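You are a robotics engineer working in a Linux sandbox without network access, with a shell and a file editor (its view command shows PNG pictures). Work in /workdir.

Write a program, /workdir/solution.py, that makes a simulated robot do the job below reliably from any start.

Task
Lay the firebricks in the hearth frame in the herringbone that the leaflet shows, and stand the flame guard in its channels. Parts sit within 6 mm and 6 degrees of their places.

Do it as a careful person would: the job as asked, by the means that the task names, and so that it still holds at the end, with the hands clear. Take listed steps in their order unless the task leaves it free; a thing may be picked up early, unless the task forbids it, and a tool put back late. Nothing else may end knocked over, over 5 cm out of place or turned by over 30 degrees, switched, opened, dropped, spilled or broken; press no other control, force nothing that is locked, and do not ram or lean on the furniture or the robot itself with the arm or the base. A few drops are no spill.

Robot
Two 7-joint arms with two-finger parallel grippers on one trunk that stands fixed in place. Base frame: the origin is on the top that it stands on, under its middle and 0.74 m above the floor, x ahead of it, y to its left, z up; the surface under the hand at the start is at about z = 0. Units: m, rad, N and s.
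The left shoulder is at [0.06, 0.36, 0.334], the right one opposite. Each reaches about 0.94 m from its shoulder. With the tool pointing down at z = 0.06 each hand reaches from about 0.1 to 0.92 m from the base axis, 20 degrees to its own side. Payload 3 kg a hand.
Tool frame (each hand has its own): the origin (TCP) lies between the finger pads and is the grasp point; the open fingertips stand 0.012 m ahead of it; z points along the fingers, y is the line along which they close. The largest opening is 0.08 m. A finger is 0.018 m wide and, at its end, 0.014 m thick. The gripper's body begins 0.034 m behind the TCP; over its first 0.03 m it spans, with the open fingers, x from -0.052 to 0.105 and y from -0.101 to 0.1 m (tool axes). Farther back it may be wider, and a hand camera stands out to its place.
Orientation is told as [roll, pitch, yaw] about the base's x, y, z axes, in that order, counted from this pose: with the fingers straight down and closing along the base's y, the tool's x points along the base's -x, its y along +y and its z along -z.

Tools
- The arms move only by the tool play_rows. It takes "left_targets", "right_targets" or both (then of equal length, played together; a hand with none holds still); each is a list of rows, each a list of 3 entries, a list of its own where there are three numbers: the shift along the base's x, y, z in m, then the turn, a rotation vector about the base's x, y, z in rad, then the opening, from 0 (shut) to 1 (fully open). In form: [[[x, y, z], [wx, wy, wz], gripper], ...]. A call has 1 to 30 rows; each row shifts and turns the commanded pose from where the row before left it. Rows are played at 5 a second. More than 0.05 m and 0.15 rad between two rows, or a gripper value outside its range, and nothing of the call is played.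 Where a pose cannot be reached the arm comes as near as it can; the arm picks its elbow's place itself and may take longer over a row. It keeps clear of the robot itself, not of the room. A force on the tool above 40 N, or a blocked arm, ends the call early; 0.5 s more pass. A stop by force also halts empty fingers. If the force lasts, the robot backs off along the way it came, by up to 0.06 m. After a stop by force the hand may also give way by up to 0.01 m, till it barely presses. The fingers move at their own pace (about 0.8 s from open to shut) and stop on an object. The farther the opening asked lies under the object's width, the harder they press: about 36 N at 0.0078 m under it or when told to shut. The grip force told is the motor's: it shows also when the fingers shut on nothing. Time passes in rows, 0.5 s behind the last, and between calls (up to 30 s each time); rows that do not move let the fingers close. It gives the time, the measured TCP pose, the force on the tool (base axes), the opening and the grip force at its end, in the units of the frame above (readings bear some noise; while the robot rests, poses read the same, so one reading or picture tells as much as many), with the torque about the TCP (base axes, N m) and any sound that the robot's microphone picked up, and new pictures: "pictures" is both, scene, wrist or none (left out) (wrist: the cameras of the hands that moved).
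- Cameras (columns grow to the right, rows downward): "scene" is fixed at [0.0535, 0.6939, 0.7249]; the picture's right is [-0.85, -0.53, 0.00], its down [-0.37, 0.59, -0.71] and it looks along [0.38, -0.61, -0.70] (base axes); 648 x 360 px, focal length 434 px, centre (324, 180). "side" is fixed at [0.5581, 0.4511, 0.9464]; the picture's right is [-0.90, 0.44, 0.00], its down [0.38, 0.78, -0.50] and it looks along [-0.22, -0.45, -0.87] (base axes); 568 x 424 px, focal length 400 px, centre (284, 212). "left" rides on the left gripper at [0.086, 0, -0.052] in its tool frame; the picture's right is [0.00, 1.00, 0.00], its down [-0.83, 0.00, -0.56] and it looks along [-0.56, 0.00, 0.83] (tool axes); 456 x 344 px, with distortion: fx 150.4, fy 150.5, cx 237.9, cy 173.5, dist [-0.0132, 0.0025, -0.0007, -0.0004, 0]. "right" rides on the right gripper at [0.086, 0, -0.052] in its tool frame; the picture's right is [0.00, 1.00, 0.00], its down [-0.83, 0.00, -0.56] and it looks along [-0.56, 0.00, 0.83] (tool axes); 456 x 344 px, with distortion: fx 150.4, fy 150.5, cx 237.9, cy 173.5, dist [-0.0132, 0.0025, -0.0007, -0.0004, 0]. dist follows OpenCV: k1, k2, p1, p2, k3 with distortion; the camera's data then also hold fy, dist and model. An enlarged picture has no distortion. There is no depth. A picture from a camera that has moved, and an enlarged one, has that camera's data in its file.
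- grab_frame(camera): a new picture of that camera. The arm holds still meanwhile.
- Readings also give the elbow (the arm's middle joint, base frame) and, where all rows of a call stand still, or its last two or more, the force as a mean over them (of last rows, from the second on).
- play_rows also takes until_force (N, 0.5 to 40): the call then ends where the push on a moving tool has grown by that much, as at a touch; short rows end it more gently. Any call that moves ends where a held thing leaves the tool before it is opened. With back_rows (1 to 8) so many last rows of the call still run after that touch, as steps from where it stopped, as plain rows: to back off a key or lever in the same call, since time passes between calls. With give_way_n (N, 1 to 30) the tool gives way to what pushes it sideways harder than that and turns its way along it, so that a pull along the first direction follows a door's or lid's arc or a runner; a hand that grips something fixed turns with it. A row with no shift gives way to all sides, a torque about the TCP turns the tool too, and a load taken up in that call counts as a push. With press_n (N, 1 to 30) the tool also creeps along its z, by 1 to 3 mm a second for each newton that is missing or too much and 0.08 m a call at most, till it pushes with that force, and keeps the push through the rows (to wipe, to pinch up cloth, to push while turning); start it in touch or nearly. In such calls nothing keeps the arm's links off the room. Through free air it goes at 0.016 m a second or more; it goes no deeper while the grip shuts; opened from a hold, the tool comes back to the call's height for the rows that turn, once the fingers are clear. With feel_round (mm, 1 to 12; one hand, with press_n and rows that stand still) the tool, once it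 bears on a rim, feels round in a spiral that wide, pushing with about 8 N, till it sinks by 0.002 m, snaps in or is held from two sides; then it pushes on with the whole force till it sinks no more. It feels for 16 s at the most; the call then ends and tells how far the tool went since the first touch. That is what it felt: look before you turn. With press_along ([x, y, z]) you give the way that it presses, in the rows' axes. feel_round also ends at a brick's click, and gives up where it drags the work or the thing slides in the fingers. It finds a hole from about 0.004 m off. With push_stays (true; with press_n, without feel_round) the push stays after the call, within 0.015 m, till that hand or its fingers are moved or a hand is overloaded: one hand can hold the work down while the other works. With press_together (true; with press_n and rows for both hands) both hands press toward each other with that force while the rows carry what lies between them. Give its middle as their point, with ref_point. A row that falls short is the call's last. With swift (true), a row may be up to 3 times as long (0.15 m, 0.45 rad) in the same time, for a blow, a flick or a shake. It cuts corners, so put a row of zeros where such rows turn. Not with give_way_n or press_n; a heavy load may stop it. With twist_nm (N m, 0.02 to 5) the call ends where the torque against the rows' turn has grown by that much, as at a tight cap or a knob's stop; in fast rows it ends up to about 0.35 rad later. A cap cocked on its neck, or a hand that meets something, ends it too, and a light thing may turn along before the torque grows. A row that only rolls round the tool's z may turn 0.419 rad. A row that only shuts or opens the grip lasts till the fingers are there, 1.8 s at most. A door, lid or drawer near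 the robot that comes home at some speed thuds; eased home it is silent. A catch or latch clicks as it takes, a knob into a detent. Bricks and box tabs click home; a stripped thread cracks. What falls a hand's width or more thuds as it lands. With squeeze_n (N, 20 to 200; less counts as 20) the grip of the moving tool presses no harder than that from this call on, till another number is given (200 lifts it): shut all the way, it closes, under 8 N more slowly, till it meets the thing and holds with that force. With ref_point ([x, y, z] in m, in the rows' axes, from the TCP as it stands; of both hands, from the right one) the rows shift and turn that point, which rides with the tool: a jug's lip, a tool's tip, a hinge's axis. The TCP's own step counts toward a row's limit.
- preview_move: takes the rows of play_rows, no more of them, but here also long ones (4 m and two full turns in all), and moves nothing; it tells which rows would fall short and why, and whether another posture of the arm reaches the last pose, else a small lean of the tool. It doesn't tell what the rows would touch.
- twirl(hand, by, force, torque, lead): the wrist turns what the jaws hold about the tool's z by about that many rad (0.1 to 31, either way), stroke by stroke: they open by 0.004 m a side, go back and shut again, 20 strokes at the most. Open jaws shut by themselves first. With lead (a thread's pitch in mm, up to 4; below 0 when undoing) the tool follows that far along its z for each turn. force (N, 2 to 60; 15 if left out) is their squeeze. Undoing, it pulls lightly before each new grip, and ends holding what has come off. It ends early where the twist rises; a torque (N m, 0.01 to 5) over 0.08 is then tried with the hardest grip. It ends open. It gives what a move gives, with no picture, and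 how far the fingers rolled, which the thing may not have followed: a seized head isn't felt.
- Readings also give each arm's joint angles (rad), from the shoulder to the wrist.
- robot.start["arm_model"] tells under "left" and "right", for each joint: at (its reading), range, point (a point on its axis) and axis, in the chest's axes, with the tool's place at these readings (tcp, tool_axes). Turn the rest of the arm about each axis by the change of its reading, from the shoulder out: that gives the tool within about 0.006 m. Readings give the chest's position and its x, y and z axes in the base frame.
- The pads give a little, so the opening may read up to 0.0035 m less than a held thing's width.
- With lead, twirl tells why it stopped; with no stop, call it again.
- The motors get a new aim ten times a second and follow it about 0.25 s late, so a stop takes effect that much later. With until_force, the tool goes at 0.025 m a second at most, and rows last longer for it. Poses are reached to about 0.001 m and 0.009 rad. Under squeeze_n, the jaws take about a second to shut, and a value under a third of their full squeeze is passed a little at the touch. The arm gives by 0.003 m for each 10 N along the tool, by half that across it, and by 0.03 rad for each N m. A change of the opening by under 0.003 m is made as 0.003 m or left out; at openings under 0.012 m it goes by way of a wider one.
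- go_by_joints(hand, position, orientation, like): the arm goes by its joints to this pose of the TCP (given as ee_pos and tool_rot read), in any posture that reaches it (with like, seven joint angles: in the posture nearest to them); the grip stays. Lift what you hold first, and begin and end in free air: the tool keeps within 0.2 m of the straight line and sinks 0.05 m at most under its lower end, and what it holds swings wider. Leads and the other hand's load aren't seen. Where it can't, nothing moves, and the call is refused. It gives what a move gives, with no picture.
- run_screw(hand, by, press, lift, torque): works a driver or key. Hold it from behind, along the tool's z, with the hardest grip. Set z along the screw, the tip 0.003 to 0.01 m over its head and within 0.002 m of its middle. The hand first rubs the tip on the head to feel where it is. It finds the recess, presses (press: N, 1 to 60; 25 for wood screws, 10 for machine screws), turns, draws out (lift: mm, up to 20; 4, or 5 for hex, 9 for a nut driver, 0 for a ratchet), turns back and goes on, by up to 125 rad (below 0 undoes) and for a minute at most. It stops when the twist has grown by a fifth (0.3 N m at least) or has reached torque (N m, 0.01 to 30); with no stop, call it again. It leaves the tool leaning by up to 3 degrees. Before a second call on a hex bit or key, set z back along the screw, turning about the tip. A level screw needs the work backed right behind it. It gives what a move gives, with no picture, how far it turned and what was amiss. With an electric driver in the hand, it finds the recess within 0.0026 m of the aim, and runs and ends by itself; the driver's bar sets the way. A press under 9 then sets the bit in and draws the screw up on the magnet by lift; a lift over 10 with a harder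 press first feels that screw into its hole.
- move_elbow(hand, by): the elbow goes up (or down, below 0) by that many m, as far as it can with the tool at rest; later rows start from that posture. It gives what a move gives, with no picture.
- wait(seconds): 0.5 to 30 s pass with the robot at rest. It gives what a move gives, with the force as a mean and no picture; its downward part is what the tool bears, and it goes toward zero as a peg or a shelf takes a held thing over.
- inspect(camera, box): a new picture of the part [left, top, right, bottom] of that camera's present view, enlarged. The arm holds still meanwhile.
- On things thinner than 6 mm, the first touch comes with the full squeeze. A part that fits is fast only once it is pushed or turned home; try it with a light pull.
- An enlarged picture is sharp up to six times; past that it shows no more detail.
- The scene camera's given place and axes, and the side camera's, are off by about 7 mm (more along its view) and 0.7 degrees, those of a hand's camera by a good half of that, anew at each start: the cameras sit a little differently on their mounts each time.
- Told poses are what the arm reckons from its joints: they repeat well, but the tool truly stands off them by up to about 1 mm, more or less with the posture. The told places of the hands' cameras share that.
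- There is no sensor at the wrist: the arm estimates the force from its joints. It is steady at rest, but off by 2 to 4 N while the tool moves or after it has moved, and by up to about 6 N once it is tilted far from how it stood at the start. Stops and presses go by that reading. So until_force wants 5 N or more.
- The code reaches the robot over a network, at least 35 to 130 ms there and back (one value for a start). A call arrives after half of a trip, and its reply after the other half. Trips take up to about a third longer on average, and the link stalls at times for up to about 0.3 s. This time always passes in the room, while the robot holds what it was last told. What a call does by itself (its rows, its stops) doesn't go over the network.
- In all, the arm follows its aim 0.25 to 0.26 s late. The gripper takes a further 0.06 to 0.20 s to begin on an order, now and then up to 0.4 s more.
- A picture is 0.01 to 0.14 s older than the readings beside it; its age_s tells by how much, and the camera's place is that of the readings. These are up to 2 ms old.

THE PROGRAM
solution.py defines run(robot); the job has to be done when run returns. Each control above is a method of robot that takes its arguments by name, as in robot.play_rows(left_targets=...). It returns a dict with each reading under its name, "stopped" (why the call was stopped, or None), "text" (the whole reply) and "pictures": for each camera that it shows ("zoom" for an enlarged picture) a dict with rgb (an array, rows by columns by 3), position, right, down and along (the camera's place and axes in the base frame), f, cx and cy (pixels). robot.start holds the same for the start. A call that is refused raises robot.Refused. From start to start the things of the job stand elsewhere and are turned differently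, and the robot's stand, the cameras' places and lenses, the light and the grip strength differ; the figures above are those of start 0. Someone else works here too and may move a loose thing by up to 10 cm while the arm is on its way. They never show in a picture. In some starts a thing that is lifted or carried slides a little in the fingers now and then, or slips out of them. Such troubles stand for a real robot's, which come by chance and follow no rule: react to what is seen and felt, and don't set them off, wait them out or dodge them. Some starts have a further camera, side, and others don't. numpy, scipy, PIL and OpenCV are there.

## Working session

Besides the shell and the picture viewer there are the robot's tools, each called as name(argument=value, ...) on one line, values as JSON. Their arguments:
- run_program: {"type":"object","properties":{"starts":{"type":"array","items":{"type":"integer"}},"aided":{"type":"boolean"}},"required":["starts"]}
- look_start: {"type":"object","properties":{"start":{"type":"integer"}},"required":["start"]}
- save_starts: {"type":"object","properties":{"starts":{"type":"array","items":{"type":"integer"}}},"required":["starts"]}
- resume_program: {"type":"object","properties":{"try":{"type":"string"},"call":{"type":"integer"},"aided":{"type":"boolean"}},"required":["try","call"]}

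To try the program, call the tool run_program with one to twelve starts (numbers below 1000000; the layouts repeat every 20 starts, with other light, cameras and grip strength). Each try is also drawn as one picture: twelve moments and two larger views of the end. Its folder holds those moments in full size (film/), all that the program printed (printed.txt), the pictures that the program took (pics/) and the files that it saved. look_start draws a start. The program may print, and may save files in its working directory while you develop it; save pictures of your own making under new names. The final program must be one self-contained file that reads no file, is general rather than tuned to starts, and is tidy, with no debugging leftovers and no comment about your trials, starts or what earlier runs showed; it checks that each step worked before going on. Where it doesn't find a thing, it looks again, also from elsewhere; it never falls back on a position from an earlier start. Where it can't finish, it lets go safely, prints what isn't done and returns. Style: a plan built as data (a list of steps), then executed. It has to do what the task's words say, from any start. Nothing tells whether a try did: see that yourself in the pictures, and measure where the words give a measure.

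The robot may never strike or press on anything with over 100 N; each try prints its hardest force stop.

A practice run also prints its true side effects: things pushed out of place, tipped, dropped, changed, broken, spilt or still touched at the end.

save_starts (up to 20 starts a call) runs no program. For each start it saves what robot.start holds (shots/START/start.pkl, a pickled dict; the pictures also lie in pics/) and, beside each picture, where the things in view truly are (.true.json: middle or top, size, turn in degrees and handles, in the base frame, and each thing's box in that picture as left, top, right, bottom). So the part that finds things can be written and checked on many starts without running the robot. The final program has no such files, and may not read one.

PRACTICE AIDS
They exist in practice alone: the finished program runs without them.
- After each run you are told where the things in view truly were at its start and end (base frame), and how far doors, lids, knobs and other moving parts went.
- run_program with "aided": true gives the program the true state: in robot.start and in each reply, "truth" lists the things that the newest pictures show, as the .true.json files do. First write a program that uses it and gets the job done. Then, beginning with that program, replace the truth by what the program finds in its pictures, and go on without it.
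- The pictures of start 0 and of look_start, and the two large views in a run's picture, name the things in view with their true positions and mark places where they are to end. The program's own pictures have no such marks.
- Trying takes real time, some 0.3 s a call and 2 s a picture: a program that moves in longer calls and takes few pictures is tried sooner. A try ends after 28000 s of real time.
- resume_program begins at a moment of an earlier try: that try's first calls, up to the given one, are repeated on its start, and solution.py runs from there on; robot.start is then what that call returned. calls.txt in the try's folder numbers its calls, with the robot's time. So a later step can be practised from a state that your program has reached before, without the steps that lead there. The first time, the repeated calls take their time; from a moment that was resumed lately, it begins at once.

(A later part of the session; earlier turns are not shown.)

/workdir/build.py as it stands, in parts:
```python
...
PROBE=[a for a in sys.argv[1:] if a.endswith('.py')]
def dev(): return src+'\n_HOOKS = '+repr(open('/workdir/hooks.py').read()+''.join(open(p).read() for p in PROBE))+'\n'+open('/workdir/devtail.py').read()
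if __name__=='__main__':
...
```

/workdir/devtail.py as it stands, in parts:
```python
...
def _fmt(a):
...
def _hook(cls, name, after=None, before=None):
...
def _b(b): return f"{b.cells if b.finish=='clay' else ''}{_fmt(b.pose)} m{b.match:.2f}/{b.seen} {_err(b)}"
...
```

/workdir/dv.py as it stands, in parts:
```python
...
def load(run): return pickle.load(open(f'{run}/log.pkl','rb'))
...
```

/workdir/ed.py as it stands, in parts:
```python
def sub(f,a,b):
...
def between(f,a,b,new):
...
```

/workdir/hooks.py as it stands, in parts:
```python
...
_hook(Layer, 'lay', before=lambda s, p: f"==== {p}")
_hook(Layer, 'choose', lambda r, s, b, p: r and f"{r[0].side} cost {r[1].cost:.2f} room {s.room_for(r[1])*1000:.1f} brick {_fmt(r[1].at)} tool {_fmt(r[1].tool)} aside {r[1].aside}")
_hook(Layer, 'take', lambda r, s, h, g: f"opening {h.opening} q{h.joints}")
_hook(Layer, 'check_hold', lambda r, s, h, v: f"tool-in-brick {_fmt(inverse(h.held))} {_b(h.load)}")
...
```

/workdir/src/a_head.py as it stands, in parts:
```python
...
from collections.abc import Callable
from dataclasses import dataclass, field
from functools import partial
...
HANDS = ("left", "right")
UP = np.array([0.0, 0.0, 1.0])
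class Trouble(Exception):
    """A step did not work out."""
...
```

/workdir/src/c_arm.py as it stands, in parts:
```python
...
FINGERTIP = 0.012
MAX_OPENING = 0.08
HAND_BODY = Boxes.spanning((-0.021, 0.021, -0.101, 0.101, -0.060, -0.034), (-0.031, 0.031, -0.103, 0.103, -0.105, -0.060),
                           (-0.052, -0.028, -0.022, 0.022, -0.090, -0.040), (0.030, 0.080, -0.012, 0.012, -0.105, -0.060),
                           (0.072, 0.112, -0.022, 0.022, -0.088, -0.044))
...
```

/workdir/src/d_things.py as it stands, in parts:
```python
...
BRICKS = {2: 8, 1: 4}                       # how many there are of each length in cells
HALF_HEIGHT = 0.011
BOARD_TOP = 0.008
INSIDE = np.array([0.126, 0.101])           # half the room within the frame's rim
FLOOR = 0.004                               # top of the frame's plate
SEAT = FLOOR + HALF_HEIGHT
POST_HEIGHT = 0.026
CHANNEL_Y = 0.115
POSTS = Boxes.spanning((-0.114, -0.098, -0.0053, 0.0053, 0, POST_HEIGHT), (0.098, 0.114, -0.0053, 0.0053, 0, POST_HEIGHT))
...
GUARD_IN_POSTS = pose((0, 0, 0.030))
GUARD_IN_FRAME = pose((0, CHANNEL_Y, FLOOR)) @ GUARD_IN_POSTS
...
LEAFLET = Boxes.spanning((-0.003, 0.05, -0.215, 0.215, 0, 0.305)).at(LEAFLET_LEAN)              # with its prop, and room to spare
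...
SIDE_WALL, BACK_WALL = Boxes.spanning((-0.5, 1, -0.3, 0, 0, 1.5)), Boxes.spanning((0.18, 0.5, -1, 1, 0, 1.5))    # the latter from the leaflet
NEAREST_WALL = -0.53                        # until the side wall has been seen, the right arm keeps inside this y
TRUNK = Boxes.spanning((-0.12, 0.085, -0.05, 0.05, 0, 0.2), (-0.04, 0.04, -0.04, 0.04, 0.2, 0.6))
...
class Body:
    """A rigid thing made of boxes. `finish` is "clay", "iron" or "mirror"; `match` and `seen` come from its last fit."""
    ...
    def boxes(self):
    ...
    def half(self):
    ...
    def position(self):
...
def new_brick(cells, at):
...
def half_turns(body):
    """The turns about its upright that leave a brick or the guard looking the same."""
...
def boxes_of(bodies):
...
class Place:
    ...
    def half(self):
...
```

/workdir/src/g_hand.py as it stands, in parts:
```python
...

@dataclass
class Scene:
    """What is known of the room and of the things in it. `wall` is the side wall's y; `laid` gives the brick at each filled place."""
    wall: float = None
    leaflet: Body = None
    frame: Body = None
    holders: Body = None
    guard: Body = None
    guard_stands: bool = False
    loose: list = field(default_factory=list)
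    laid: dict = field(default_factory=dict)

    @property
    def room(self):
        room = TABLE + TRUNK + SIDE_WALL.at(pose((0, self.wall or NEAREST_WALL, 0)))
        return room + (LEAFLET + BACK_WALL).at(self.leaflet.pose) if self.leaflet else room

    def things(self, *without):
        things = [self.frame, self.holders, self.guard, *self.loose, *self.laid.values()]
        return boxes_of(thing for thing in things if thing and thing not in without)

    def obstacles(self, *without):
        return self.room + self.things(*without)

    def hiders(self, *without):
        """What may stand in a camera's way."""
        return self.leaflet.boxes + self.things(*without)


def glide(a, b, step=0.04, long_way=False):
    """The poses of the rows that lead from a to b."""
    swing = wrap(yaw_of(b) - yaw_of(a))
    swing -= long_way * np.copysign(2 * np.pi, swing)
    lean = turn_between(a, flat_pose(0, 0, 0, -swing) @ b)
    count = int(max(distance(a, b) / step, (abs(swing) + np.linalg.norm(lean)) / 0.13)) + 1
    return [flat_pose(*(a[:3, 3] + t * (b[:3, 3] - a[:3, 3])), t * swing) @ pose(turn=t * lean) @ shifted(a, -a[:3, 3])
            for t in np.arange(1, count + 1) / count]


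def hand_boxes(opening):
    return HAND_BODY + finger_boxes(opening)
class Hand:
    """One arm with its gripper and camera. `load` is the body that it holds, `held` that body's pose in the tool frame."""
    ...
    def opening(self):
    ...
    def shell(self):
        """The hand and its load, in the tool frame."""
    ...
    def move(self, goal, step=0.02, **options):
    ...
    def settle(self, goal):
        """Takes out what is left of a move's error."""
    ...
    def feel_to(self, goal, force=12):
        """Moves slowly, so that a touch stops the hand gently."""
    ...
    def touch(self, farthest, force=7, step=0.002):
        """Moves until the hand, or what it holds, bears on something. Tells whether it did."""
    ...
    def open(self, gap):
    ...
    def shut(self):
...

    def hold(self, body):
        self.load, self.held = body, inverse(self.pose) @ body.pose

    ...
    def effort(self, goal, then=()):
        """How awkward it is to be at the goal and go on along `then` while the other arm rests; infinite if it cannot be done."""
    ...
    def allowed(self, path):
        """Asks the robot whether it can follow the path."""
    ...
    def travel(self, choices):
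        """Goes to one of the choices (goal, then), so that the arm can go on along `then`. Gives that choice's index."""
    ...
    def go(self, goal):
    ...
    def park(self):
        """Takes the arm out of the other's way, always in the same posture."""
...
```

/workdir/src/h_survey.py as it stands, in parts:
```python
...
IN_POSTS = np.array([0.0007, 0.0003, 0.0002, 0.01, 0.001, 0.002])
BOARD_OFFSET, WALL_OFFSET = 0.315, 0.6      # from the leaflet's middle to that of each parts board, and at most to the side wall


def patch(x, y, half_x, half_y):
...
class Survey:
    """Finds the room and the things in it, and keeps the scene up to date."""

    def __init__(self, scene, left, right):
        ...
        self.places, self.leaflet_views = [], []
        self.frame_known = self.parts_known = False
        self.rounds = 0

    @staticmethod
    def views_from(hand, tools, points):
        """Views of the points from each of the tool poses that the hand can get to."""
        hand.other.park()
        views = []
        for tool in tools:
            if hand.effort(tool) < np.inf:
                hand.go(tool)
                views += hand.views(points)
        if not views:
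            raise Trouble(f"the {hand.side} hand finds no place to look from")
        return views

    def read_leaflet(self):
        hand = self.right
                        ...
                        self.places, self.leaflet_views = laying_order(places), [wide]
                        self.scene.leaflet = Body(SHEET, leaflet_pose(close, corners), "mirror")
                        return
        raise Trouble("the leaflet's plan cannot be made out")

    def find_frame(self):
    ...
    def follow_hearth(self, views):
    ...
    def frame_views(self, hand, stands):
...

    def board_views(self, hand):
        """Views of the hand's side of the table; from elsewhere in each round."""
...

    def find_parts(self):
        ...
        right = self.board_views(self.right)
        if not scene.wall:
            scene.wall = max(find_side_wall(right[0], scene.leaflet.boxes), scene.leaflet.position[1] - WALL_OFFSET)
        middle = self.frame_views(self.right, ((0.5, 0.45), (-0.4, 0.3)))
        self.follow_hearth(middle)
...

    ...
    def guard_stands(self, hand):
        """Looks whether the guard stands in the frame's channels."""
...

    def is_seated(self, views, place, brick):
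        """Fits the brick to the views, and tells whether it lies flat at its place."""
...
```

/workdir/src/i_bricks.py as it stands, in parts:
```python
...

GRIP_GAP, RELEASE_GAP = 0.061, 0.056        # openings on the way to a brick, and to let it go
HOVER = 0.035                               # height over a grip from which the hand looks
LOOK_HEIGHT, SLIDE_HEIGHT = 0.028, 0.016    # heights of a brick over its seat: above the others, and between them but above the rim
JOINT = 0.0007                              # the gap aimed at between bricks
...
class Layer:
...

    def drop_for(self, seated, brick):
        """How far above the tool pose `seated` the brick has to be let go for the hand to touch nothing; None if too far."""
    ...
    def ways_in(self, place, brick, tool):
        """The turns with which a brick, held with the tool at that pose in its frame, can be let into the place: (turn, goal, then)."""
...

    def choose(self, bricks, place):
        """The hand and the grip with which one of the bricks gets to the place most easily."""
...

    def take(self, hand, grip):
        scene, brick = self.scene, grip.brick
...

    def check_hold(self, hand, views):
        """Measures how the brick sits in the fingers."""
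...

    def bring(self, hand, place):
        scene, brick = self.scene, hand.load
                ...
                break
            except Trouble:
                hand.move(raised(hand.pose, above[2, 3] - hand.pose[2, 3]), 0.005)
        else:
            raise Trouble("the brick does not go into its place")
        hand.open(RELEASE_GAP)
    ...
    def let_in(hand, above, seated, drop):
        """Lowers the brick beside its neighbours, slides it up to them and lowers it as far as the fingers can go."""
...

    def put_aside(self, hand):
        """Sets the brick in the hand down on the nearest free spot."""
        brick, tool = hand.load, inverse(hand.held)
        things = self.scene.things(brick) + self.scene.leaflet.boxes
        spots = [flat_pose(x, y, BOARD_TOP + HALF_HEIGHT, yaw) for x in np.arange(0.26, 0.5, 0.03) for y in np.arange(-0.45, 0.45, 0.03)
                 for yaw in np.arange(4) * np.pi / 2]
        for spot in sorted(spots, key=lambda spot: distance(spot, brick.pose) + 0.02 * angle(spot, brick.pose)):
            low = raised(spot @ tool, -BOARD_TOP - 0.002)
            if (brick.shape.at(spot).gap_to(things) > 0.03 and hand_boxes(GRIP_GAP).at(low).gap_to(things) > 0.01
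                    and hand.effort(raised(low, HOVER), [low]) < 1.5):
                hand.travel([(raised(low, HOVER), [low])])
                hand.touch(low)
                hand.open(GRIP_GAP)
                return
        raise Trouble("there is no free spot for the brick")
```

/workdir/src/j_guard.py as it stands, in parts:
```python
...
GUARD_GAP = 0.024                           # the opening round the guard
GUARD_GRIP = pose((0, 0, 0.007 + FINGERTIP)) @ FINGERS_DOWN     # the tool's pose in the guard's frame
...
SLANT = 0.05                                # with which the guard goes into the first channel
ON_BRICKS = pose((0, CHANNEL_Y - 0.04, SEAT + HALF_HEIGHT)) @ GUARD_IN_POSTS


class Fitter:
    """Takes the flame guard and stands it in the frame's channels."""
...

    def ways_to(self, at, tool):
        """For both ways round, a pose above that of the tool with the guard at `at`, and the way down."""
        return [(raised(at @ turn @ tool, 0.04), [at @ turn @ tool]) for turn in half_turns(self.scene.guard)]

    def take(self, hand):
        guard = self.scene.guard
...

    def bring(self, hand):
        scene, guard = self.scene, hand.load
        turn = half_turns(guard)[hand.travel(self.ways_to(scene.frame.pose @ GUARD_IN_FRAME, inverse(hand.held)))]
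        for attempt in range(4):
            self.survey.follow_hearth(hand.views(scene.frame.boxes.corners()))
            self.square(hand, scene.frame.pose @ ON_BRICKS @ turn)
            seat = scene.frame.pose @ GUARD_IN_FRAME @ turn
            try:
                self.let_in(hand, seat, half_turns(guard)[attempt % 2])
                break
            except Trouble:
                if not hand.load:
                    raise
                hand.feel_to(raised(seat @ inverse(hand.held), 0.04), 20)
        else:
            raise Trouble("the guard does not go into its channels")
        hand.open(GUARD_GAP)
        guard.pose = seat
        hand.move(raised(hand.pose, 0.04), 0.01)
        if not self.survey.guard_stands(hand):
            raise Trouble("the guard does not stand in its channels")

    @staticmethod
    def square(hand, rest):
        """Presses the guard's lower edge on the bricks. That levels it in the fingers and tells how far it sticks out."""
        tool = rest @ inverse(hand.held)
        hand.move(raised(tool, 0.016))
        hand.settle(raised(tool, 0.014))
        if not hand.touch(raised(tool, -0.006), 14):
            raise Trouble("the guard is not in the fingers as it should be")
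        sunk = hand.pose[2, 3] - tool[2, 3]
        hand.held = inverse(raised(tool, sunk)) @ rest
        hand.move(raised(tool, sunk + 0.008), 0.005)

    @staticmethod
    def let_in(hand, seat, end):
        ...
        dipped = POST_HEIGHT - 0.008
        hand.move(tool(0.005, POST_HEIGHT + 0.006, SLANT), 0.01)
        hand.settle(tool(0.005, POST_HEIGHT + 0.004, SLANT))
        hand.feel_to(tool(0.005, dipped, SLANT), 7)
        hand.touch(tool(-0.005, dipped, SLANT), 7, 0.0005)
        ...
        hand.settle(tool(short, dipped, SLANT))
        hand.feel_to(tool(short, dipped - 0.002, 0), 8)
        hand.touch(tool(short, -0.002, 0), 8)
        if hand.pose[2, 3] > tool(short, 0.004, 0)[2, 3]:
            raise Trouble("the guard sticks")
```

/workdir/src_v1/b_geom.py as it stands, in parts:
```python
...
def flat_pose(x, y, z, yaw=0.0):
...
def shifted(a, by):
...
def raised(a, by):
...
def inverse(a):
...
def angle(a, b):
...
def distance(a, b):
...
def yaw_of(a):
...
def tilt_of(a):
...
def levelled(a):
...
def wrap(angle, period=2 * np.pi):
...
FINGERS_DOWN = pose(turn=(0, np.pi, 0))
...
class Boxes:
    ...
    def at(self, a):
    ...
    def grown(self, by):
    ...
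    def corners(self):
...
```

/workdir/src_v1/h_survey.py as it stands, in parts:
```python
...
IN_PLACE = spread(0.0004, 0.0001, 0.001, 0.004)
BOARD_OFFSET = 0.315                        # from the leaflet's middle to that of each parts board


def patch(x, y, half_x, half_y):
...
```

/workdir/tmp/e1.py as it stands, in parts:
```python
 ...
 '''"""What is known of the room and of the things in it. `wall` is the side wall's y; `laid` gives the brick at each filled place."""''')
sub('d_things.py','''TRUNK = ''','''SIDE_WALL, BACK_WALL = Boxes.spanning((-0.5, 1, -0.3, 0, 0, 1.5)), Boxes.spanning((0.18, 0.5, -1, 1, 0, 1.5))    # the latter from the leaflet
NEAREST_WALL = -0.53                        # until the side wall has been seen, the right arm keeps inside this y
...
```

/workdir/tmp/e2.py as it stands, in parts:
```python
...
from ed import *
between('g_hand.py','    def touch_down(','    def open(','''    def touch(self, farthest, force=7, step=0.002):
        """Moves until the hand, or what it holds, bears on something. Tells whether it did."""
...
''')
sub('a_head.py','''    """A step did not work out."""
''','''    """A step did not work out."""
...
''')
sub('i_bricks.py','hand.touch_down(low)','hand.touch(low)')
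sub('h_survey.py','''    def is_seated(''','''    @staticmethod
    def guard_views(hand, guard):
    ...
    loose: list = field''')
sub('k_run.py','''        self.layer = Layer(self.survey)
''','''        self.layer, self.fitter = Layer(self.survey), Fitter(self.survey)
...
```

```bash
cd /workdir && for s in 11 8 3; do echo == $s; grep -v "^      " runs/014_start$s/out.txt | sed -n '/measure_guard/,$p' | sed 's/; the commanded pose.*//; s/the force on the tool changed by as much as was asked/force/' | cut -c1-230; done; echo == 18; cut -c1-200 runs/014_start18/out.txt | tail -22
```

```text
== 11
[67] measure_guard (510.2,-366.0,37.1 y90.0 t0.1) m0.97/340 err[ 0.2 -1.  -0.9] 0.0/0.1 holders 1.00 6s
[78] take right 0.0029 (508.9,-366.6,76.7 y90.1 t0.1) m0.97/340 err[-0.1 -1.6 -0.3] 0.1/0.1 q[-0.2  0.2  0.2  2.6 -0.1  0.4 -1.5] 16s
[82] follow_hearth (334.2,-43.0,-0.3 y-85.4 t0.0) m1.00/84 err[ 0.1 -1.2 -0.3] -0.4/0.0 0s
[88] STOP play_rows stopped in row 11 (right hand): force
[88] touch True short [0.3 0.3 6.1] F[-2.3, -0.2, -2.4] (409.3,-36.6,33.8 y94.8 t0.3) m0.97/340 err[ 0.3 -1.6 -0.2] -0.2/0.3 2s
[89] square (-0.0,-0.0,19.1 y-180.0 t0.0) (409.3,-36.8,41.0 y94.8 t0.2) m0.97/340 err[ 0.3 -1.8 -1. ] -0.2/0.2 7s
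[96] STOP play_rows stopped in row 16 (right hand): force
[96] touch True short [ 1.  -4.8  0.2] F[-2.6, 0.6, -4.2] (449.2,-31.9,57.3 y94.6 t3.0) m0.97/340 err[ 0.2 -1.9 -0.7] -0.4/-0.0 3s
[101] touch False short [ 0.2 -0.6  1.6] F[-2.5, -0.8, -0.2] (449.0,-34.9,33.3 y94.4 t0.1) m0.97/340 err[-0.  -1.9 -0.7] 0.4/0.1 2s
[101] let_in (-1.2,-0.1,-0.4 y-0.2 t0.1) (449.0,-34.9,33.3 y94.4 t0.1) m0.97/340 err[-0.  -1.9 -0.7] 0.4/0.1 15s
[108] guard_stands True off (0.1,-0.3,-1.2 y179.9 t0.1) (448.5,-33.8,32.5 y94.6 t0.1) m0.96/262 err[-0.5 -0.8 -1.5] -0.4/0.1 3s
[110] swing True right -> [-0.1 -0.7  0.1  2.4  0.   1.4 -0. ] off 0.010 2s
== 8
[67] measure_guard (492.5,-353.4,37.0 y93.4 t0.3) m0.92/272 err[-0.5  0.6 -1. ] 0.4/0.3 holders 1.00 6s
[78] take right 0.0029 (492.9,-353.5,76.1 y93.5 t0.3) m0.92/272 err[-0.1  1.5 -0.9] 0.5/0.3 q[-0.1  0.2  0.1  2.6 -0.1  0.4 -1.6] 16s
[82] follow_hearth (358.0,-59.7,0.1 y97.8 t0.0) m1.00/183 err[-0.9 -0.9  0.1] -0.2/0.0 0s
[88] STOP play_rows stopped in row 10 (right hand): force
[88] touch True short [0.1 0.7 5.4] F[-1.0, -1.0, -3.9] (283.7,-69.0,33.5 y97.9 t0.3) m0.92/272 err[-0.3  1.  -0.5] -0.1/0.3 2s
[89] square (-0.0,0.0,18.4 y180.0 t0.0) (283.4,-70.3,42.1 y97.3 t0.3) m0.92/272 err[-0.6  0.7  0.1] 0.3/-0.7 7s
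[96] STOP play_rows stopped in row 20 (right hand): force
[96] touch True short [ 0.4 -2.5  0.4] F[2.6, -0.2, -4.8] (243.6,-71.2,57.9 y97.5 t3.0) m0.92/272 err[-0.4  0.8 -0.1] 0.5/-0.0 4s
[101] STOP play_rows stopped in row 7 (right hand): force
[101] touch True short [ 0.1  0.  10. ] F[3.5, 1.0, -4.2] (243.9,-73.6,42.1 y97.9 t0.1) m0.92/272 err[-0.1  1.4  0.1] -0.1/0.1 2s
[101] let_in TROUBLE the guard sticks
[104] follow_hearth (356.9,-59.6,0.1 y98.0 t0.0) m1.00/183 err[-1.   0.2  0.1] 0.0/0.0 0s
[108] STOP play_rows stopped in row 10 (right hand): force
[108] touch True short [-0.2  0.   6.4] F[-1.0, 0.2, -4.3] (282.4,-70.0,34.5 y97.9 t0.2) m0.92/272 err[-0.6  1.   0.5] -0.1/0.2 2s
[109] square (-0.0,0.0,18.8 y180.0 t0.0) (282.5,-70.2,42.0 y97.8 t0.2) m0.92/272 err[-0.5  0.8  0. ] -0.2/0.2 5s
[116] STOP play_rows stopped in row 14 (right hand): force
[116] touch True short [-1.1  5.3  0.6] F[0.4, 1.0, -2.4] (242.9,-76.7,58.1 y98.3 t3.4) m0.92/272 err[-0.1  0.3  0.1] 0.3/0.4 3s
[120] STOP play_rows stopped in row 11 (right hand): force
[120] touch True short [1.  0.1 2.1] F[-0.5, -1.4, -4.1] (243.7,-74.3,34.2 y97.8 t0.4) m0.92/272 err[-0.3  0.7  0.2] -0.2/0.4 3s
[120] let_in (1.2,-0.8,0.1 y-0.2 t0.4) (243.7,-74.3,34.2 y97.8 t0.4) m0.92/272 err[-0.3  0.7  0.2] -0.2/0.4 16s
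[127] guard_stands True off (0.7,-1.7,-2.3 y-0.1 t0.4) (244.5,-74.7,31.8 y97.9 t0.4) m0.84/170 err[-0.5  0.3 -2.2] -0.1/-2.6 3s
[128] swing True right -> [-0.1 -0.7  0.1  2.4  0.   1.4 -0. ] off 0.007 1s
== 3
[67] measure_guard (508.5,-365.1,37.4 y89.8 t0.2) m0.95/342 err[-1.5 -0.1 -0.6] -0.2/0.2 holders 0.99 6s
[78] take right 0.0027 (507.7,-365.5,77.2 y89.6 t0.5) m0.95/342 err[-0.3 -0.5  6.2] -0.4/-0.5 q[-0.2  0.2  0.2  2.6 -0.1  0.4 -1.5] 16s
[82] follow_hearth (354.4,-71.6,-0.1 y175.9 t0.0) m1.00/101 err[-1.3 -0.6 -0.1] -0.1/0.0 0s
[88] STOP play_rows stopped in row 7 (right hand): force
[88] touch True short [ 0.7 -0.2 12.4] F[-1.7, 0.7, -2.8] (349.7,-146.7,40.3 y175.9 t0.3) m0.95/342 err[-0.3 -0.7  6.3] -0.1/0.3 2s
[89] square (0.0,0.0,25.4 y180.0 t0.0) (348.4,-146.4,41.8 y176.0 t0.3) m0.95/342 err[-0.6 -0.4 -0.2] 0.0/0.3 6s
[96] STOP play_rows stopped in row 16 (right hand): force
[96] touch True short [ 5.1 -0.6  0.6] F[-0.1, 0.8, -1.2] (344.6,-186.5,57.9 y175.8 t3.0) m0.95/342 err[-0.4 -0.5 -0.1] -0.2/-0.0 3s
[101] STOP play_rows stopped in row 10 (right hand): force
[101] touch True short [0.5 0.1 2.1] F[-0.7, 2.2, -2.7] (347.4,-186.2,34.0 y176.0 t0.3) m0.95/342 err[-0.6 -0.2 -0. ] 0.0/0.3 2s
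[101] let_in (-1.3,-0.1,0.1 y0.1 t0.3) (347.4,-186.2,34.0 y176.0 t0.3) m0.95/342 err[-0.6 -0.2 -0. ] 0.0/0.3 15s
[108] guard_stands True off (-1.0,-0.3,-0.7 y0.1 t0.1) (347.1,-186.0,33.2 y175.9 t0.1) m1.00/263 err[-0.9 -0.  -0.8] -0.1/0.1 3s
[110] swing True right -> [-0.1 -0.7  0.1  2.4  0.   1.4 -0. ] off 0.005 1s
== 18
[44] swing False right -> [-1.7 -0.1  1.5  2.3 -0.   1.4 -0.2] off 1.899 0s
[44] swing False right -> [ 1.5  0.1 -1.7  2.3 -0.   1.4 -0.2] off 1.978 0s
[44] swing False right -> [ 0.6 -0.  -0.7  2.3 -0.1  1.4 -0.1] off 1.052 0s
[44] swing False right -> [-0.1  0.  -0.   2.3 -0.1  1.4 -0.1] off 0.508 0s
[44] swing False right -> [ 1.1  0.1 -1.2  2.3  0.   1.4 -0.2] off 1.538 0s
[44] swing False right -> [ 1.2  0.2 -1.4  2.3  0.1  1.4 -0.3] off 1.716 0s
[44] swing False right -> [ 0.1 -0.1 -0.3  2.2 -0.1  1.6 -0.1] off 0.575 0s
[44] swing False right -> [-1.6 -0.4  1.4  2.2  0.2  1.6 -0.4] off 1.853 0s
[44] swing False right -> [-1.7 -0.6  1.4  2.2  0.3  1.6 -0.6] off 1.946 0s
[44] find_parts TROUBLE the right arm finds no way
[48] find_frame (375.8,-106.6,-0.7 y-82.9 t0.1) m1.00/252 err[-0.3 -0.5 -0.7] 0.1/0.1 2s
[48] swing False right -> [-1.7 -0.1  1.5  2.3 -0.   1.4 -0.2] off 1.897 0s
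[48] swing False right -> [ 1.5  0.1 -1.7  2.3 -0.   1.4 -0.2] off 1.977 0s
[48] swing False right -> [ 0.6 -0.  -0.7  2.3 -0.1  1.4 -0.1] off 1.051 0s
[48] swing False right -> [-0.1  0.  -0.   2.3 -0.1  1.4 -0.1] off 0.507 0s
[48] swing False right -> [ 1.1  0.1 -1.2  2.3  0.   1.4 -0.2] off 1.537 0s
[48] swing False right -> [ 1.2  0.2 -1.4  2.3  0.1  1.4 -0.3] off 1.715 0s
[48] swing False right -> [ 0.1 -0.1 -0.3  2.2 -0.1  1.6 -0.1] off 0.574 0s
[48] swing False right -> [-1.6 -0.4  1.4  2.2  0.2  1.6 -0.4] off 1.851 0s
[48] swing False right -> [-1.7 -0.6  1.4  2.2  0.3  1.6 -0.6] off 1.944 0s
[48] find_parts TROUBLE the right arm finds no way
[52] find_frame (376.0,-106.8,-0.9 y-82.9 t0.1) m1.00/249 err[-0.1 -0.6 -0.9] 0.1/0.1 2s
```

```bash
cd /workdir && cat > tmp/e3.py <<'E'
import sys; sys.path.insert(0,'.')
from ed import *
# wall
sub('g_hand.py','    wall: float = None\n','    wall: float = NEAREST_WALL\n')
sub('g_hand.py','self.wall or NEAREST_WALL','self.wall')
sub('d_things.py',"# until the side wall has been seen, the right arm keeps inside this y","# until it has looked round, the right arm keeps inside this y")
sub('h_survey.py','''BOARD_OFFSET, WALL_OFFSET = 0.315, 0.6      # from the leaflet's middle to that of each parts board, and at most to the side wall
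''','''BOARD_OFFSET = 0.315                        # from the leaflet's middle to that of each parts board
WALL_OFFSETS = 0.57, 0.61                   # from there to the side wall: the least, and the most that is trusted
''')
sub('h_survey.py','''"mirror")
                        return
''','''"mirror")
                        self.scene.wall = self.scene.leaflet.position[1] - WALL_OFFSETS[0]
                        return
''')
sub('h_survey.py','''        if not scene.wall:
            scene.wall = max(find_side_wall(right[0], scene.leaflet.boxes), scene.leaflet.position[1] - WALL_OFFSET)
''','''        if not self.rounds:
            scene.wall = max(find_side_wall(right[0], scene.leaflet.boxes), scene.leaflet.position[1] - WALL_OFFSETS[1])
''')
between('h_survey.py','    @staticmethod\n    def views_from','    def read_leaflet','''    def views_from(self, hand, tools, points):
        """Views of the points from each of the tool poses that the hand can get to."""
        hand.other.park()
        hand.gap, views = MAX_OPENING, []
        for tool in tools:
            if hand.shell.at(tool).gap_to(self.scene.obstacles()) > 0.012 and hand.effort(tool) < np.inf:
                hand.go(tool)
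                views += hand.views(points)
        if not views:
            raise Trouble(f"the {hand.side} hand finds no place to look from")
        return views

''')
between('h_survey.py','    def board_views','    @staticmethod\n    def guard_views','''    def board_middle(self, hand):
        return np.array([0.37, self.scene.leaflet.position[1] + np.copysign(BOARD_OFFSET, hand.arm.shoulder[1]), BOARD_TOP])

    def board_views(self, hand):
        """Views of the hand's side of the table; from elsewhere in each round."""
        x, y, _ = self.board_middle(hand)
        inward, height = -np.sign(y) * (0.0, 0.5, 0.25)[self.rounds % 3], (0.0, 0.05, 0.1)[self.rounds % 3]
        tools = [aimed_at((x + ahead, y, 0), inward, pitch, 0.31 + height) for ahead, pitch in ((0.05, 0.55), (-0.01, 0.2))]
        return self.views_from(hand, tools, patch(x, y, 0.17, 0.22))

    def check_hearth(self):
        """Looks over the hearth; a brick that does not lie at its place counts as loose again. Gives the views."""
        scene = self.scene
        views = self.frame_views(self.right, ((0.5, 0.45), (-0.4, 0.3)))
        self.follow_hearth(views)
        for place, brick in list(scene.laid.items()):
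            if not self.is_seated(views, place, brick):
                del scene.laid[place]
                self.parts_known = False
        self.checked = scene.guard_stands and len(scene.laid) == len(self.places)
        return views

    def find_parts(self):
        """Checks which places are filled, and finds the guard and all bricks that are not in place."""
        scene = self.scene
        right = self.board_views(self.right)
        if not self.rounds:
            scene.wall = max(find_side_wall(right[0], scene.leaflet.boxes), scene.leaflet.position[1] - WALL_OFFSETS[1])
        middle, left, y = self.check_hearth(), self.board_views(self.left), scene.frame.position[1]
        self.rounds += 1
        areas = [(right, (0.10, 0.66, -0.72, y - 0.1)), (left, (0.10, 0.66, y + 0.1, 0.72)), (middle, (0.10, 0.60, y - 0.2, y + 0.2))]
        if not scene.guard_stands:
            guards = [find_guard(views, scene.leaflet.boxes + scene.frame.boxes.grown(0.01), area) for views, area in areas[:2]]
            scene.guard = max(guards, key=lambda guard: guard.match if guard else 0)
            if not scene.guard:
                raise Trouble("the flame guard is not to be seen")
            scene.holders = Body(POSTS, scene.guard.pose @ inverse(GUARD_IN_POSTS), "iron")
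        scene.loose = []
        for top, (views, area) in itertools.product((0.028, 0.048), areas):
            known = scene.loose + list(scene.laid.values())
            wanted = {cells: count - sum(brick.cells == cells for brick in known) for cells, count in BRICKS.items()}
            if any(wanted.values()):
                scene.loose += find_bricks(views, wanted, known, scene.hiders(*known), [top], area)
        for place, brick in itertools.product(self.places, list(scene.loose)):
            if place not in scene.laid and brick in scene.loose and self.lies_at(place, brick, 0.003):
                scene.loose.remove(brick)
                scene.laid[place] = brick
        self.parts_known = len(scene.loose) + len(scene.laid) == len(self.places) or self.rounds % 3 == 0

''')
between('h_survey.py','    def is_seated(',None,'''    def lies_at(self, place, brick, height):
        """Whether the brick lies flat at the place, and no higher or lower than by `height`."""
        off = inverse(self.scene.frame.pose @ place.pose) @ brick.pose
        return (brick.cells == place.cells and np.hypot(*off[:2, 3]) < 0.0048 and abs(off[2, 3]) < height
                and abs(wrap(yaw_of(off), place.cells * np.pi / 2)) < 0.07 and tilt_of(off) < 0.05)

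    def is_seated(self, views, place, brick):
        """Fits the brick to the views, and tells whether it lies flat at its place."""
        hiders = self.scene.hiders(brick)
        fit_edges(views, {brick: spread(0.001, 0.002, 0.04, 0.02)}, hiders, 0.002)
        seat = self.scene.frame.pose @ place.pose
        off = inverse(seat) @ brick.pose
        if not is_brick(views, brick, hiders) or abs(off[2, 3]) > 0.003 or tilt_of(off) > 0.05:
            return False
        brick.pose = seat @ flat_pose(*off[:2, 3], 0, yaw_of(off))
        fit_edges(views, {brick: spread(0.001, 0.0001, 0.001, 0.02)}, hiders, 0.001)
        return self.lies_at(place, brick, 0.003)


''')
sub('h_survey.py','self.frame_known = self.parts_known = False','self.frame_known = self.parts_known = self.checked = False')
sub('h_survey.py','''    def lies_at(self, place, brick, height):
        """Whether the brick lies flat at the place, and no higher or lower than by `height`."""
''','''    def lies_at(self, place, brick):
''')
sub('h_survey.py','abs(off[2, 3]) < height','abs(off[2, 3]) < 0.003')
sub('h_survey.py','return self.lies_at(place, brick, 0.003)','return self.lies_at(place, brick)')
sub('h_survey.py','self.lies_at(place, brick, 0.003):','self.lies_at(place, brick):')

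# bricks
between('i_bricks.py','@dataclass\nclass Grip','    def drop_for','''@dataclass
class Grip:
    """How to take a brick: `turn` makes the fingers close along its y, `tool` is the tool's pose in that frame, `gap` the opening.

    The hand comes down `aside` of the middle. An `upright` grip takes no notice of the brick's tilt.
    """
    cost: float
    brick: Body
    turn: np.ndarray
    tool: np.ndarray
    aside: float = 0.0
    gap: float = GRIP_GAP
    upright: bool = False

    @property
    def pose(self):
        return (levelled(self.brick.pose) if self.upright else self.brick.pose) @ self.turn @ pose((0, self.aside, 0)) @ self.tool


def tool_on_brick(along, depth, pitch=0.0, skew=0.0):
    return flat_pose(along, 0, HALF_HEIGHT - depth, skew) @ pose(turn=(0, pitch, 0)) @ pose((0, 0, FINGERTIP)) @ FINGERS_DOWN


def grips_of(brick):
    """The grips with which a brick can be laid."""
    spare = brick.half[0] - 0.0125 - 0.007 * (brick.cells - 1)
    for turn, depth, along, pitch, aside in itertools.product(
            half_turns(brick), (0.008, 0.0055), np.linspace(-spare, spare, 2 * brick.cells + 1), (0, 0.2, -0.2, 0.4, -0.4), (0, 0.003, -0.003)):
        cost = 300 * (0.008 - depth) + 20 * abs(along) + 2 * abs(pitch) + 100 * abs(aside) + 2 * tilt_of(brick.pose)
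        yield Grip(cost, brick, turn, tool_on_brick(along, depth, pitch), aside)


def rough_grips_of(brick):
    """Grips that only serve to move a brick: they may be skewed against it."""
    for turn, along, pitch, skew in itertools.product(
            half_turns(brick), np.array([0, -0.013, 0.013, -0.026, 0.026]) * (brick.cells - 1), (0, 0.3, -0.3), (0, -0.2, 0.2, -0.35, 0.35, -0.5, 0.5)):
        gap = min(2 * brick.half[1] / np.cos(skew) + 0.018 * np.tan(abs(skew)) + 0.013, MAX_OPENING)
        yield Grip(5 * abs(skew) + 30 * abs(along) + 2 * abs(pitch), brick, turn, tool_on_brick(along, 0.013, pitch, skew), gap=gap, upright=True)


class Layer:
    """Takes loose bricks and lays them in the frame."""

    def __init__(self, survey):
        self.survey, self.scene, self.hands = survey, survey.scene, (survey.left, survey.right)
        self.tried = []                     # tool poses at which taking a brick has been tried

    def lay(self, place):
        bricks = [brick for brick in self.scene.loose if brick.cells == place.cells]
        if not bricks:
            raise Trouble("no brick of that kind is to be seen")
        choice = self.choose([grip for brick in bricks for grip in grips_of(brick)], place)
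        if not choice:
            self.free_one(bricks)
        elif self.take(*choice):
            hand = choice[0]
            self.check_hold(hand, hand.views(hand.load.boxes.corners()))
            self.bring(hand, place)

    def free_one(self, bricks):
        """Moves one of the bricks, or else one that lies in their way, to a free spot."""
        neighbours = [other for other in self.scene.loose if other not in bricks and other.boxes.gap_to(boxes_of(bricks)) < 0.03]
        for group in (bricks, neighbours):
            choice = self.choose([grip for brick in group for grip in (*grips_of(brick), *rough_grips_of(brick))])
            if choice:
                if self.take(*choice):
                    self.put_aside(choice[0])
                return
        raise Trouble("no brick of that kind can be taken")

    # ---- choosing

    def room_for(self, grip):
        return hand_boxes(grip.gap).at(grip.pose).gap_to(self.scene.obstacles(grip.brick))

''')
between('i_bricks.py','    def choose(','    def check_hold','''    def choose(self, grips, place=None):
        """The hand and the grip with which a brick is most easily taken and, if a place is given, laid there."""
        best, lowest, placing = None, np.inf, {}
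        for grip in sorted(grips, key=lambda grip: grip.cost):
            if grip.cost >= lowest:
                break
            room, tool = self.room_for(grip), grip.pose
            cost = grip.cost + 400 * max(0.0, 0.005 - room) + sum(distance(tool, old) < 0.008 and angle(tool, old) < 0.12 for old in self.tried)
            for hand in self.hands:
                if room < 0.0015 or cost >= lowest:
                    break
                key = hand.side, grip.tool.tobytes()
                if place and key not in placing:
                    placing[key] = min((hand.effort(*way[1:]) for way in self.ways_in(place, grip.brick, grip.tool)), default=np.inf)
                total = cost + placing.get(key, 0.0) + hand.effort(raised(tool, HOVER), [tool]) + 0.3 * hand.parked
                if total < lowest:
                    best, lowest = (hand, grip), total
        return best

    # ---- taking

    def take(self, hand, grip):
        """Takes the brick up. Tells whether it did, which it does not if a close look shows too little room for this grip."""
        scene, brick = self.scene, grip.brick
        self.tried.append(grip.pose)
        hand.other.park()
        hand.gap = grip.gap
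        hand.travel([(raised(grip.pose, HOVER), [grip.pose])])
        views = hand.views(brick.boxes.grown(0.015).corners())
        near = [other for other in scene.loose if other.boxes.gap_to(brick.boxes) < 0.03]
        fit_edges(views, {other: LOOSE / (1 if other is brick else 3) for other in near}, scene.hiders(*near), 0.005)
        if not is_brick(views, brick, scene.hiders(brick)):
            raise Trouble("the brick is not where it was")
        tool = grip.pose
        above = shifted(tool, 0.018 * (UP if grip.upright else brick.pose[:3, 2]))
        if self.room_for(grip) < 0.0005 or not hand.allowed([above, tool]):
            return False
        hand.move(above, 0.01)
        hand.feel_to(tool)
        hand.shut()
        if not 0.044 < hand.opening < grip.gap - 0.008:
            raise Trouble("the fingers have not closed on the brick")
        brick.pose = brick.pose @ grip.turn
        hand.load, hand.held = brick, inverse(grip.tool)
        hand.move(raised(hand.pose, HOVER), 0.01)
        return True

''')
between('i_bricks.py','    def put_aside(',None,'''    def put_aside(self, hand):
        """Sets the brick in the hand down on a free spot near the middle of the hand's board."""
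        brick, tool, middle = hand.load, inverse(hand.held), self.survey.board_middle(hand)
        things = self.scene.things(brick) + self.scene.leaflet.boxes
        spots = [flat_pose(*(middle + (x, y, HALF_HEIGHT)), yaw) for x in np.arange(-0.09, 0.16, 0.03) for y in np.arange(-0.3, 0.31, 0.03)
                 for yaw in np.arange(4) * np.pi / 2]
        for spot in sorted(spots, key=lambda spot: np.linalg.norm(spot[:3, 3] - middle) + 0.02 * angle(spot, brick.pose)):
            above, low = raised(spot @ tool, HOVER), raised(spot @ tool, -BOARD_TOP - 0.002)
            if (brick.shape.at(spot).gap_to(things) > 0.03 and hand_boxes(MAX_OPENING).at(low).gap_to(things) > 0.01
                    and hand.effort(above, [low]) < 1.5):
                hand.travel([(above, [low])])
                hand.set_down()
                self.survey.parts_known = False
                return
        raise Trouble("there is no free spot for the brick")

    # ---- making room

    def lack_of_room(self):
        """By how much the frame has to come toward the robot for the hand to be clear of the leaflet at all open places."""
        frame, leaflet = self.scene.frame.pose, LEAFLET.at(self.scene.leaflet.pose)
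        tools = [[frame @ place.pose @ turn @ tool_on_brick(0, 0.008) for turn in half_turns(new_brick(place.cells, np.eye(4)))]
                 for place in self.survey.places if place not in self.scene.laid] + [[frame @ GUARD_IN_FRAME @ GUARD_GRIP]]
        return next((pull for pull in np.arange(0, 0.04, 0.005) if all(any(
            HAND_BODY.at(shifted(tool, (-pull, 0, 0))).gap_to(leaflet) > 0.002 for tool in ways) for ways in tools)), 0.04)

    def pull_frame(self):
        """Pinches the frame's near rim and draws it away from the leaflet."""
        scene, pull = self.scene, (-self.lack_of_room() - 0.004, 0, 0)
        rims = [scene.frame.pose @ flat_pose(0, 0, 0, k * np.pi / 2) @ pose((0, INSIDE[1 - k % 2] + 0.002, FLOOR + 0.0025)) for k in range(4)]
        rim = min(rims, key=lambda rim: rim[0, 3])
        tools = [rim @ flat_pose(along, 0, FINGERTIP, yaw) @ FINGERS_DOWN for along in (0, -0.05, 0.05) for yaw in (0, np.pi)]
        ways = [(raised(tool, 0.05), [tool, shifted(tool, pull)]) for tool in tools
                if hand_boxes(RIM_GAP).at(tool).gap_to(scene.obstacles(scene.frame)) > 0.002][:2]
        hand = min(self.hands, key=lambda hand: min((hand.effort(*way) for way in ways), default=np.inf))
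        hand.other.park()
        hand.gap = RIM_GAP
        _, (tool, pulled) = ways[hand.travel(ways)]
        hand.feel_to(tool)
        hand.shut()
        if not 0.001 < hand.opening < 0.008:
            raise Trouble("the fingers have not closed on the frame's rim")
        hand.feel_to(pulled, 25)
        hand.open(RIM_GAP)
        hand.move(raised(hand.pose, 0.05), 0.01)
        for body in (scene.frame, *scene.laid.values()):
            body.pose = shifted(body.pose, pull)
        self.survey.frame_known = False


''')
sub('i_bricks.py','''GRIP_GAP, RELEASE_GAP = 0.061, 0.056        # openings on the way to a brick, and to let it go
''','''GRIP_GAP, RELEASE_GAP = 0.061, 0.056        # openings on the way to a brick, and to let it go
RIM_GAP = 0.02                              # the opening round the frame's rim
''')
sub('i_bricks.py','''            except Trouble:
                hand.move(raised''','''            except Trouble:
                if not hand.load:
                    raise
                hand.move(raised''')
sub('g_hand.py','''    def hold(self''','''    def set_down(self):
        """Lowers the load until it bears on something, lets it go and rises."""
        self.touch(raised(self.pose, -self.load.boxes.corners()[:, 2].min() - 0.004))
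        self.open(min(self.opening + 0.016, MAX_OPENING))
        self.move(raised(self.pose, 0.04), 0.01)

    def hold(self''')

# guard
between('j_guard.py','    def ways_to(','    def take(','''    def ways_to(self, at, tool):
        """For both ways round, a pose above that of the tool with the guard at `at`, and the way down."""
        return [(raised(at @ turn @ tool, GUARD_LIFT), [at @ turn @ tool]) for turn in half_turns(self.scene.guard)]

''')
between('j_guard.py','    def bring(','    @staticmethod\n    def square','''    def bring(self, hand):
        def find_channels():
            self.survey.follow_hearth(hand.views(self.scene.frame.boxes.corners()))
            return self.scene.frame.pose @ GUARD_IN_FRAME

        self.insert(hand, self.scene.frame.pose @ GUARD_IN_FRAME, find_channels, (0, -0.04, 2 * HALF_HEIGHT))
        if not self.survey.guard_stands(hand):
            raise Trouble("the guard does not stand in its channels")

    def put_back(self, hand):
        seat = self.scene.holders.pose @ GUARD_IN_POSTS
        self.insert(hand, seat, lambda: seat, (0, np.copysign(0.025, -seat[0, 1]), 0))

    def insert(self, hand, seat, look_again, ledge):
        """Stands the guard between two posts. `ledge` is where, from its seat, the guard finds a level surface."""
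        guard = hand.load
        turns = half_turns(guard)
        turn = turns[hand.travel(self.ways_to(seat, inverse(hand.held)))]
        for attempt in range(4):
            seat = look_again()
            self.square(hand, seat @ pose(ledge) @ turn)
            try:
                self.let_in(hand, seat @ turn, turns[attempt % 2])
                break
            except Trouble:
                if not hand.load:
                    raise
                hand.feel_to(raised(seat @ turn @ inverse(hand.held), GUARD_LIFT), 25)
        else:
            raise Trouble("the guard does not go between the posts")
        hand.open(GUARD_GAP)
        guard.pose = seat @ turn
        hand.move(raised(hand.pose, GUARD_LIFT), 0.01)

''')
between('j_guard.py','    @staticmethod\n    def square','    @staticmethod\n    def let_in','''    @staticmethod
    def square(hand, rest):
        """Presses the guard's lower edge on a level surface. That levels it in the fingers and tells how far it sticks out."""
        tool = rest @ inverse(hand.held)
        above = raised(tool, hand.pose[2, 3] - tool[2, 3])
        hand.move(above)
        hand.settle(raised(tool, 0.018))
        if not hand.touch(raised(tool, -0.006), 14):
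            raise Trouble("the guard is not in the fingers as it should be")
        hand.held = inverse(raised(tool, hand.pose[2, 3] - tool[2, 3])) @ rest
        hand.move(above, 0.01)

''')
sub('j_guard.py','''        hand.feel_to(tool(short, dipped - 0.002, 0), 8)
        hand.touch(tool(short, -0.002, 0), 8)
        if hand.pose[2, 3] > tool(short, 0.004, 0)[2, 3]:''','''        hand.feel_to(tool(short, dipped - 0.002, 0), 10)
        hand.touch(tool(short, -0.001, 0), 14)
        if hand.pose[2, 3] > tool(short, 0.007, 0)[2, 3]:''')
sub('j_guard.py','''ON_BRICKS = pose((0, CHANNEL_Y - 0.04, SEAT + HALF_HEIGHT)) @ GUARD_IN_POSTS
''','''GUARD_LIFT = 0.05
''')
sub('j_guard.py','''        hand.move(tool(0.005, POST_HEIGHT + 0.006, SLANT), 0.01)
''','''        hand.move(tool(0.005, POST_HEIGHT + 0.016, SLANT), 0.01)
''')
sub('j_guard.py','''        hand.settle(tool(0.005, POST_HEIGHT + 0.004, SLANT))
''','''        hand.settle(tool(0.005, POST_HEIGHT + 0.005, SLANT))
''')

between('k_run.py','@dataclass\nclass Step',None,'''TRIES = 6


@dataclass
class Step:
    name: str
    done: Callable[[], bool]
    action: Callable[[], None]
    failures: int = 0


class Job:
    """The hands, what is known of the scene, and the workers that act on it."""

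    def __init__(self, robot):
        self.scene, readings = Scene(), dict(robot.start)
        self.hands = left, right = [Hand(robot, side, readings, self.scene) for side in HANDS]
        left.other, right.other = right, left
        self.survey = Survey(self.scene, left, right)
        self.layer, self.fitter = Layer(self.survey), Fitter(self.survey)

    def is_laid(self, number):
        return number < len(self.survey.places) and self.survey.places[number] in self.scene.laid

    def lay(self, number):
        self.layer.lay(self.survey.places[number])

    def has_room(self):
        return self.survey.parts_known and not self.layer.lack_of_room()

    def recover(self):
        """Frees the hands after a step went wrong; everything is then looked for anew."""
        self.survey.frame_known = self.survey.parts_known = False
        for hand in self.hands:
            if hand.load:
                with suppress(Trouble):
                    hand.feel_to(raised(hand.pose, max(0.0, 0.04 - hand.load.boxes.corners()[:, 2].min())), 25)
                    self.fitter.put_back(hand) if hand.load is self.scene.guard else self.layer.put_aside(hand)
            with suppress(Trouble):
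                if hand.load:
                    hand.set_down()
                elif hand.gap == 0:
                    hand.open(min(hand.opening + 0.008, MAX_OPENING))
                if hand.pose[2, 3] < 0.09:
                    hand.move(raised(hand.pose, 0.04), 0.01)

    def withdraw(self):
        for hand in self.hands:
            hand.park()


def make_plan(job):
    survey = job.survey
    return [
        Step("read the leaflet", lambda: bool(survey.places), survey.read_leaflet),
        Step("find the frame", lambda: survey.frame_known, survey.find_frame),
        *[Step(f"calibrate the {hand.side} camera", lambda hand=hand: hand.calibrated, partial(survey.calibrate, hand)) for hand in job.hands],
        Step("find the parts", lambda: survey.parts_known, survey.find_parts),
        Step("make room for the hand", job.has_room, job.layer.pull_frame),
        *[Step(f"lay brick {n + 1}", partial(job.is_laid, n), partial(job.lay, n)) for n in range(sum(BRICKS.values()))],
        Step("stand the guard", lambda: job.scene.guard_stands, job.fitter.stand),
        Step("check the hearth", lambda: survey.checked, survey.check_hearth),
        Step("withdraw the hands", lambda: all(hand.parked for hand in job.hands), job.withdraw),
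    ]


def run(robot):
    job = Job(robot)
    plan = make_plan(job)
    for _ in range(TRIES * len(plan)):
        step = next((step for step in plan if not step.done()), None)
        if not step or step.failures == TRIES:
            break
        try:
            step.action()
        except Trouble as trouble:
            print(f"{step.name}: {trouble}")
            job.recover()
        step.failures = 0 if step.done() else step.failures + 1
    with suppress(Trouble):
        job.withdraw()
    undone = [step.name for step in plan if not step.done()]
    print("Not done: " + ", ".join(undone) if undone else "The hearth is finished.")
''')
sub('a_head.py','from dataclasses','from contextlib import suppress\nfrom dataclasses')
sub('hooks.py','''lambda r, s, b, p: r and f"{r[0].side} cost {r[1].cost:.2f} room {s.room_for(r[1])*1000:.1f} brick {_fmt(r[1].at)} tool''','''lambda r, s, b, p=None: r and f"{r[0].side} cost {r[1].cost:.2f} room {s.room_for(r[1])*1000:.1f} brick {_fmt(r[1].brick.pose @ r[1].turn)} tool''')
sub('hooks.py','''f"opening {h.opening} q{h.joints}"''','''f"{r} opening {h.opening} q{h.joints}"''')
open('hooks.py','a').write('''_hook(Layer, 'pull_frame', lambda r, s: _b(s.scene.frame), before=lambda s: s.lack_of_room())
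_hook(Layer, 'free_one', before=lambda s, b: '')
_hook(Fitter, 'put_back', lambda r, s, h: _b(s.scene.guard))
''')
E
python tmp/e3.py && python build.py && cat > st.py <<'E'
"""Summary of runs: python st.py 015"""
import sys,glob,re,pickle
for d in sorted(glob.glob(f'runs/{sys.argv[1]}_start*'),key=lambda d:int(d.split('start')[1])):
    L=open(d+'/out.txt').read().split('\n'); print('==',d,L[-2][:8])
    last=None
    for l in L:
        if any(w in l for w in ('TROUBLE','REFUSED','TEXT','Traceback','Error','free_one','pull_frame','take False','swing False','is_seated False','put_')) or ('STOP' in l and 'as much as was asked' not in l):
            key=l.split('TROUBLE')[-1] if 'TROUBLE' in l else l
            if key!=last: print('  ',l[:int(sys.argv[2]) if len(sys.argv)>2 else 170])
            last=key
E
```

```text
1872 lines
```

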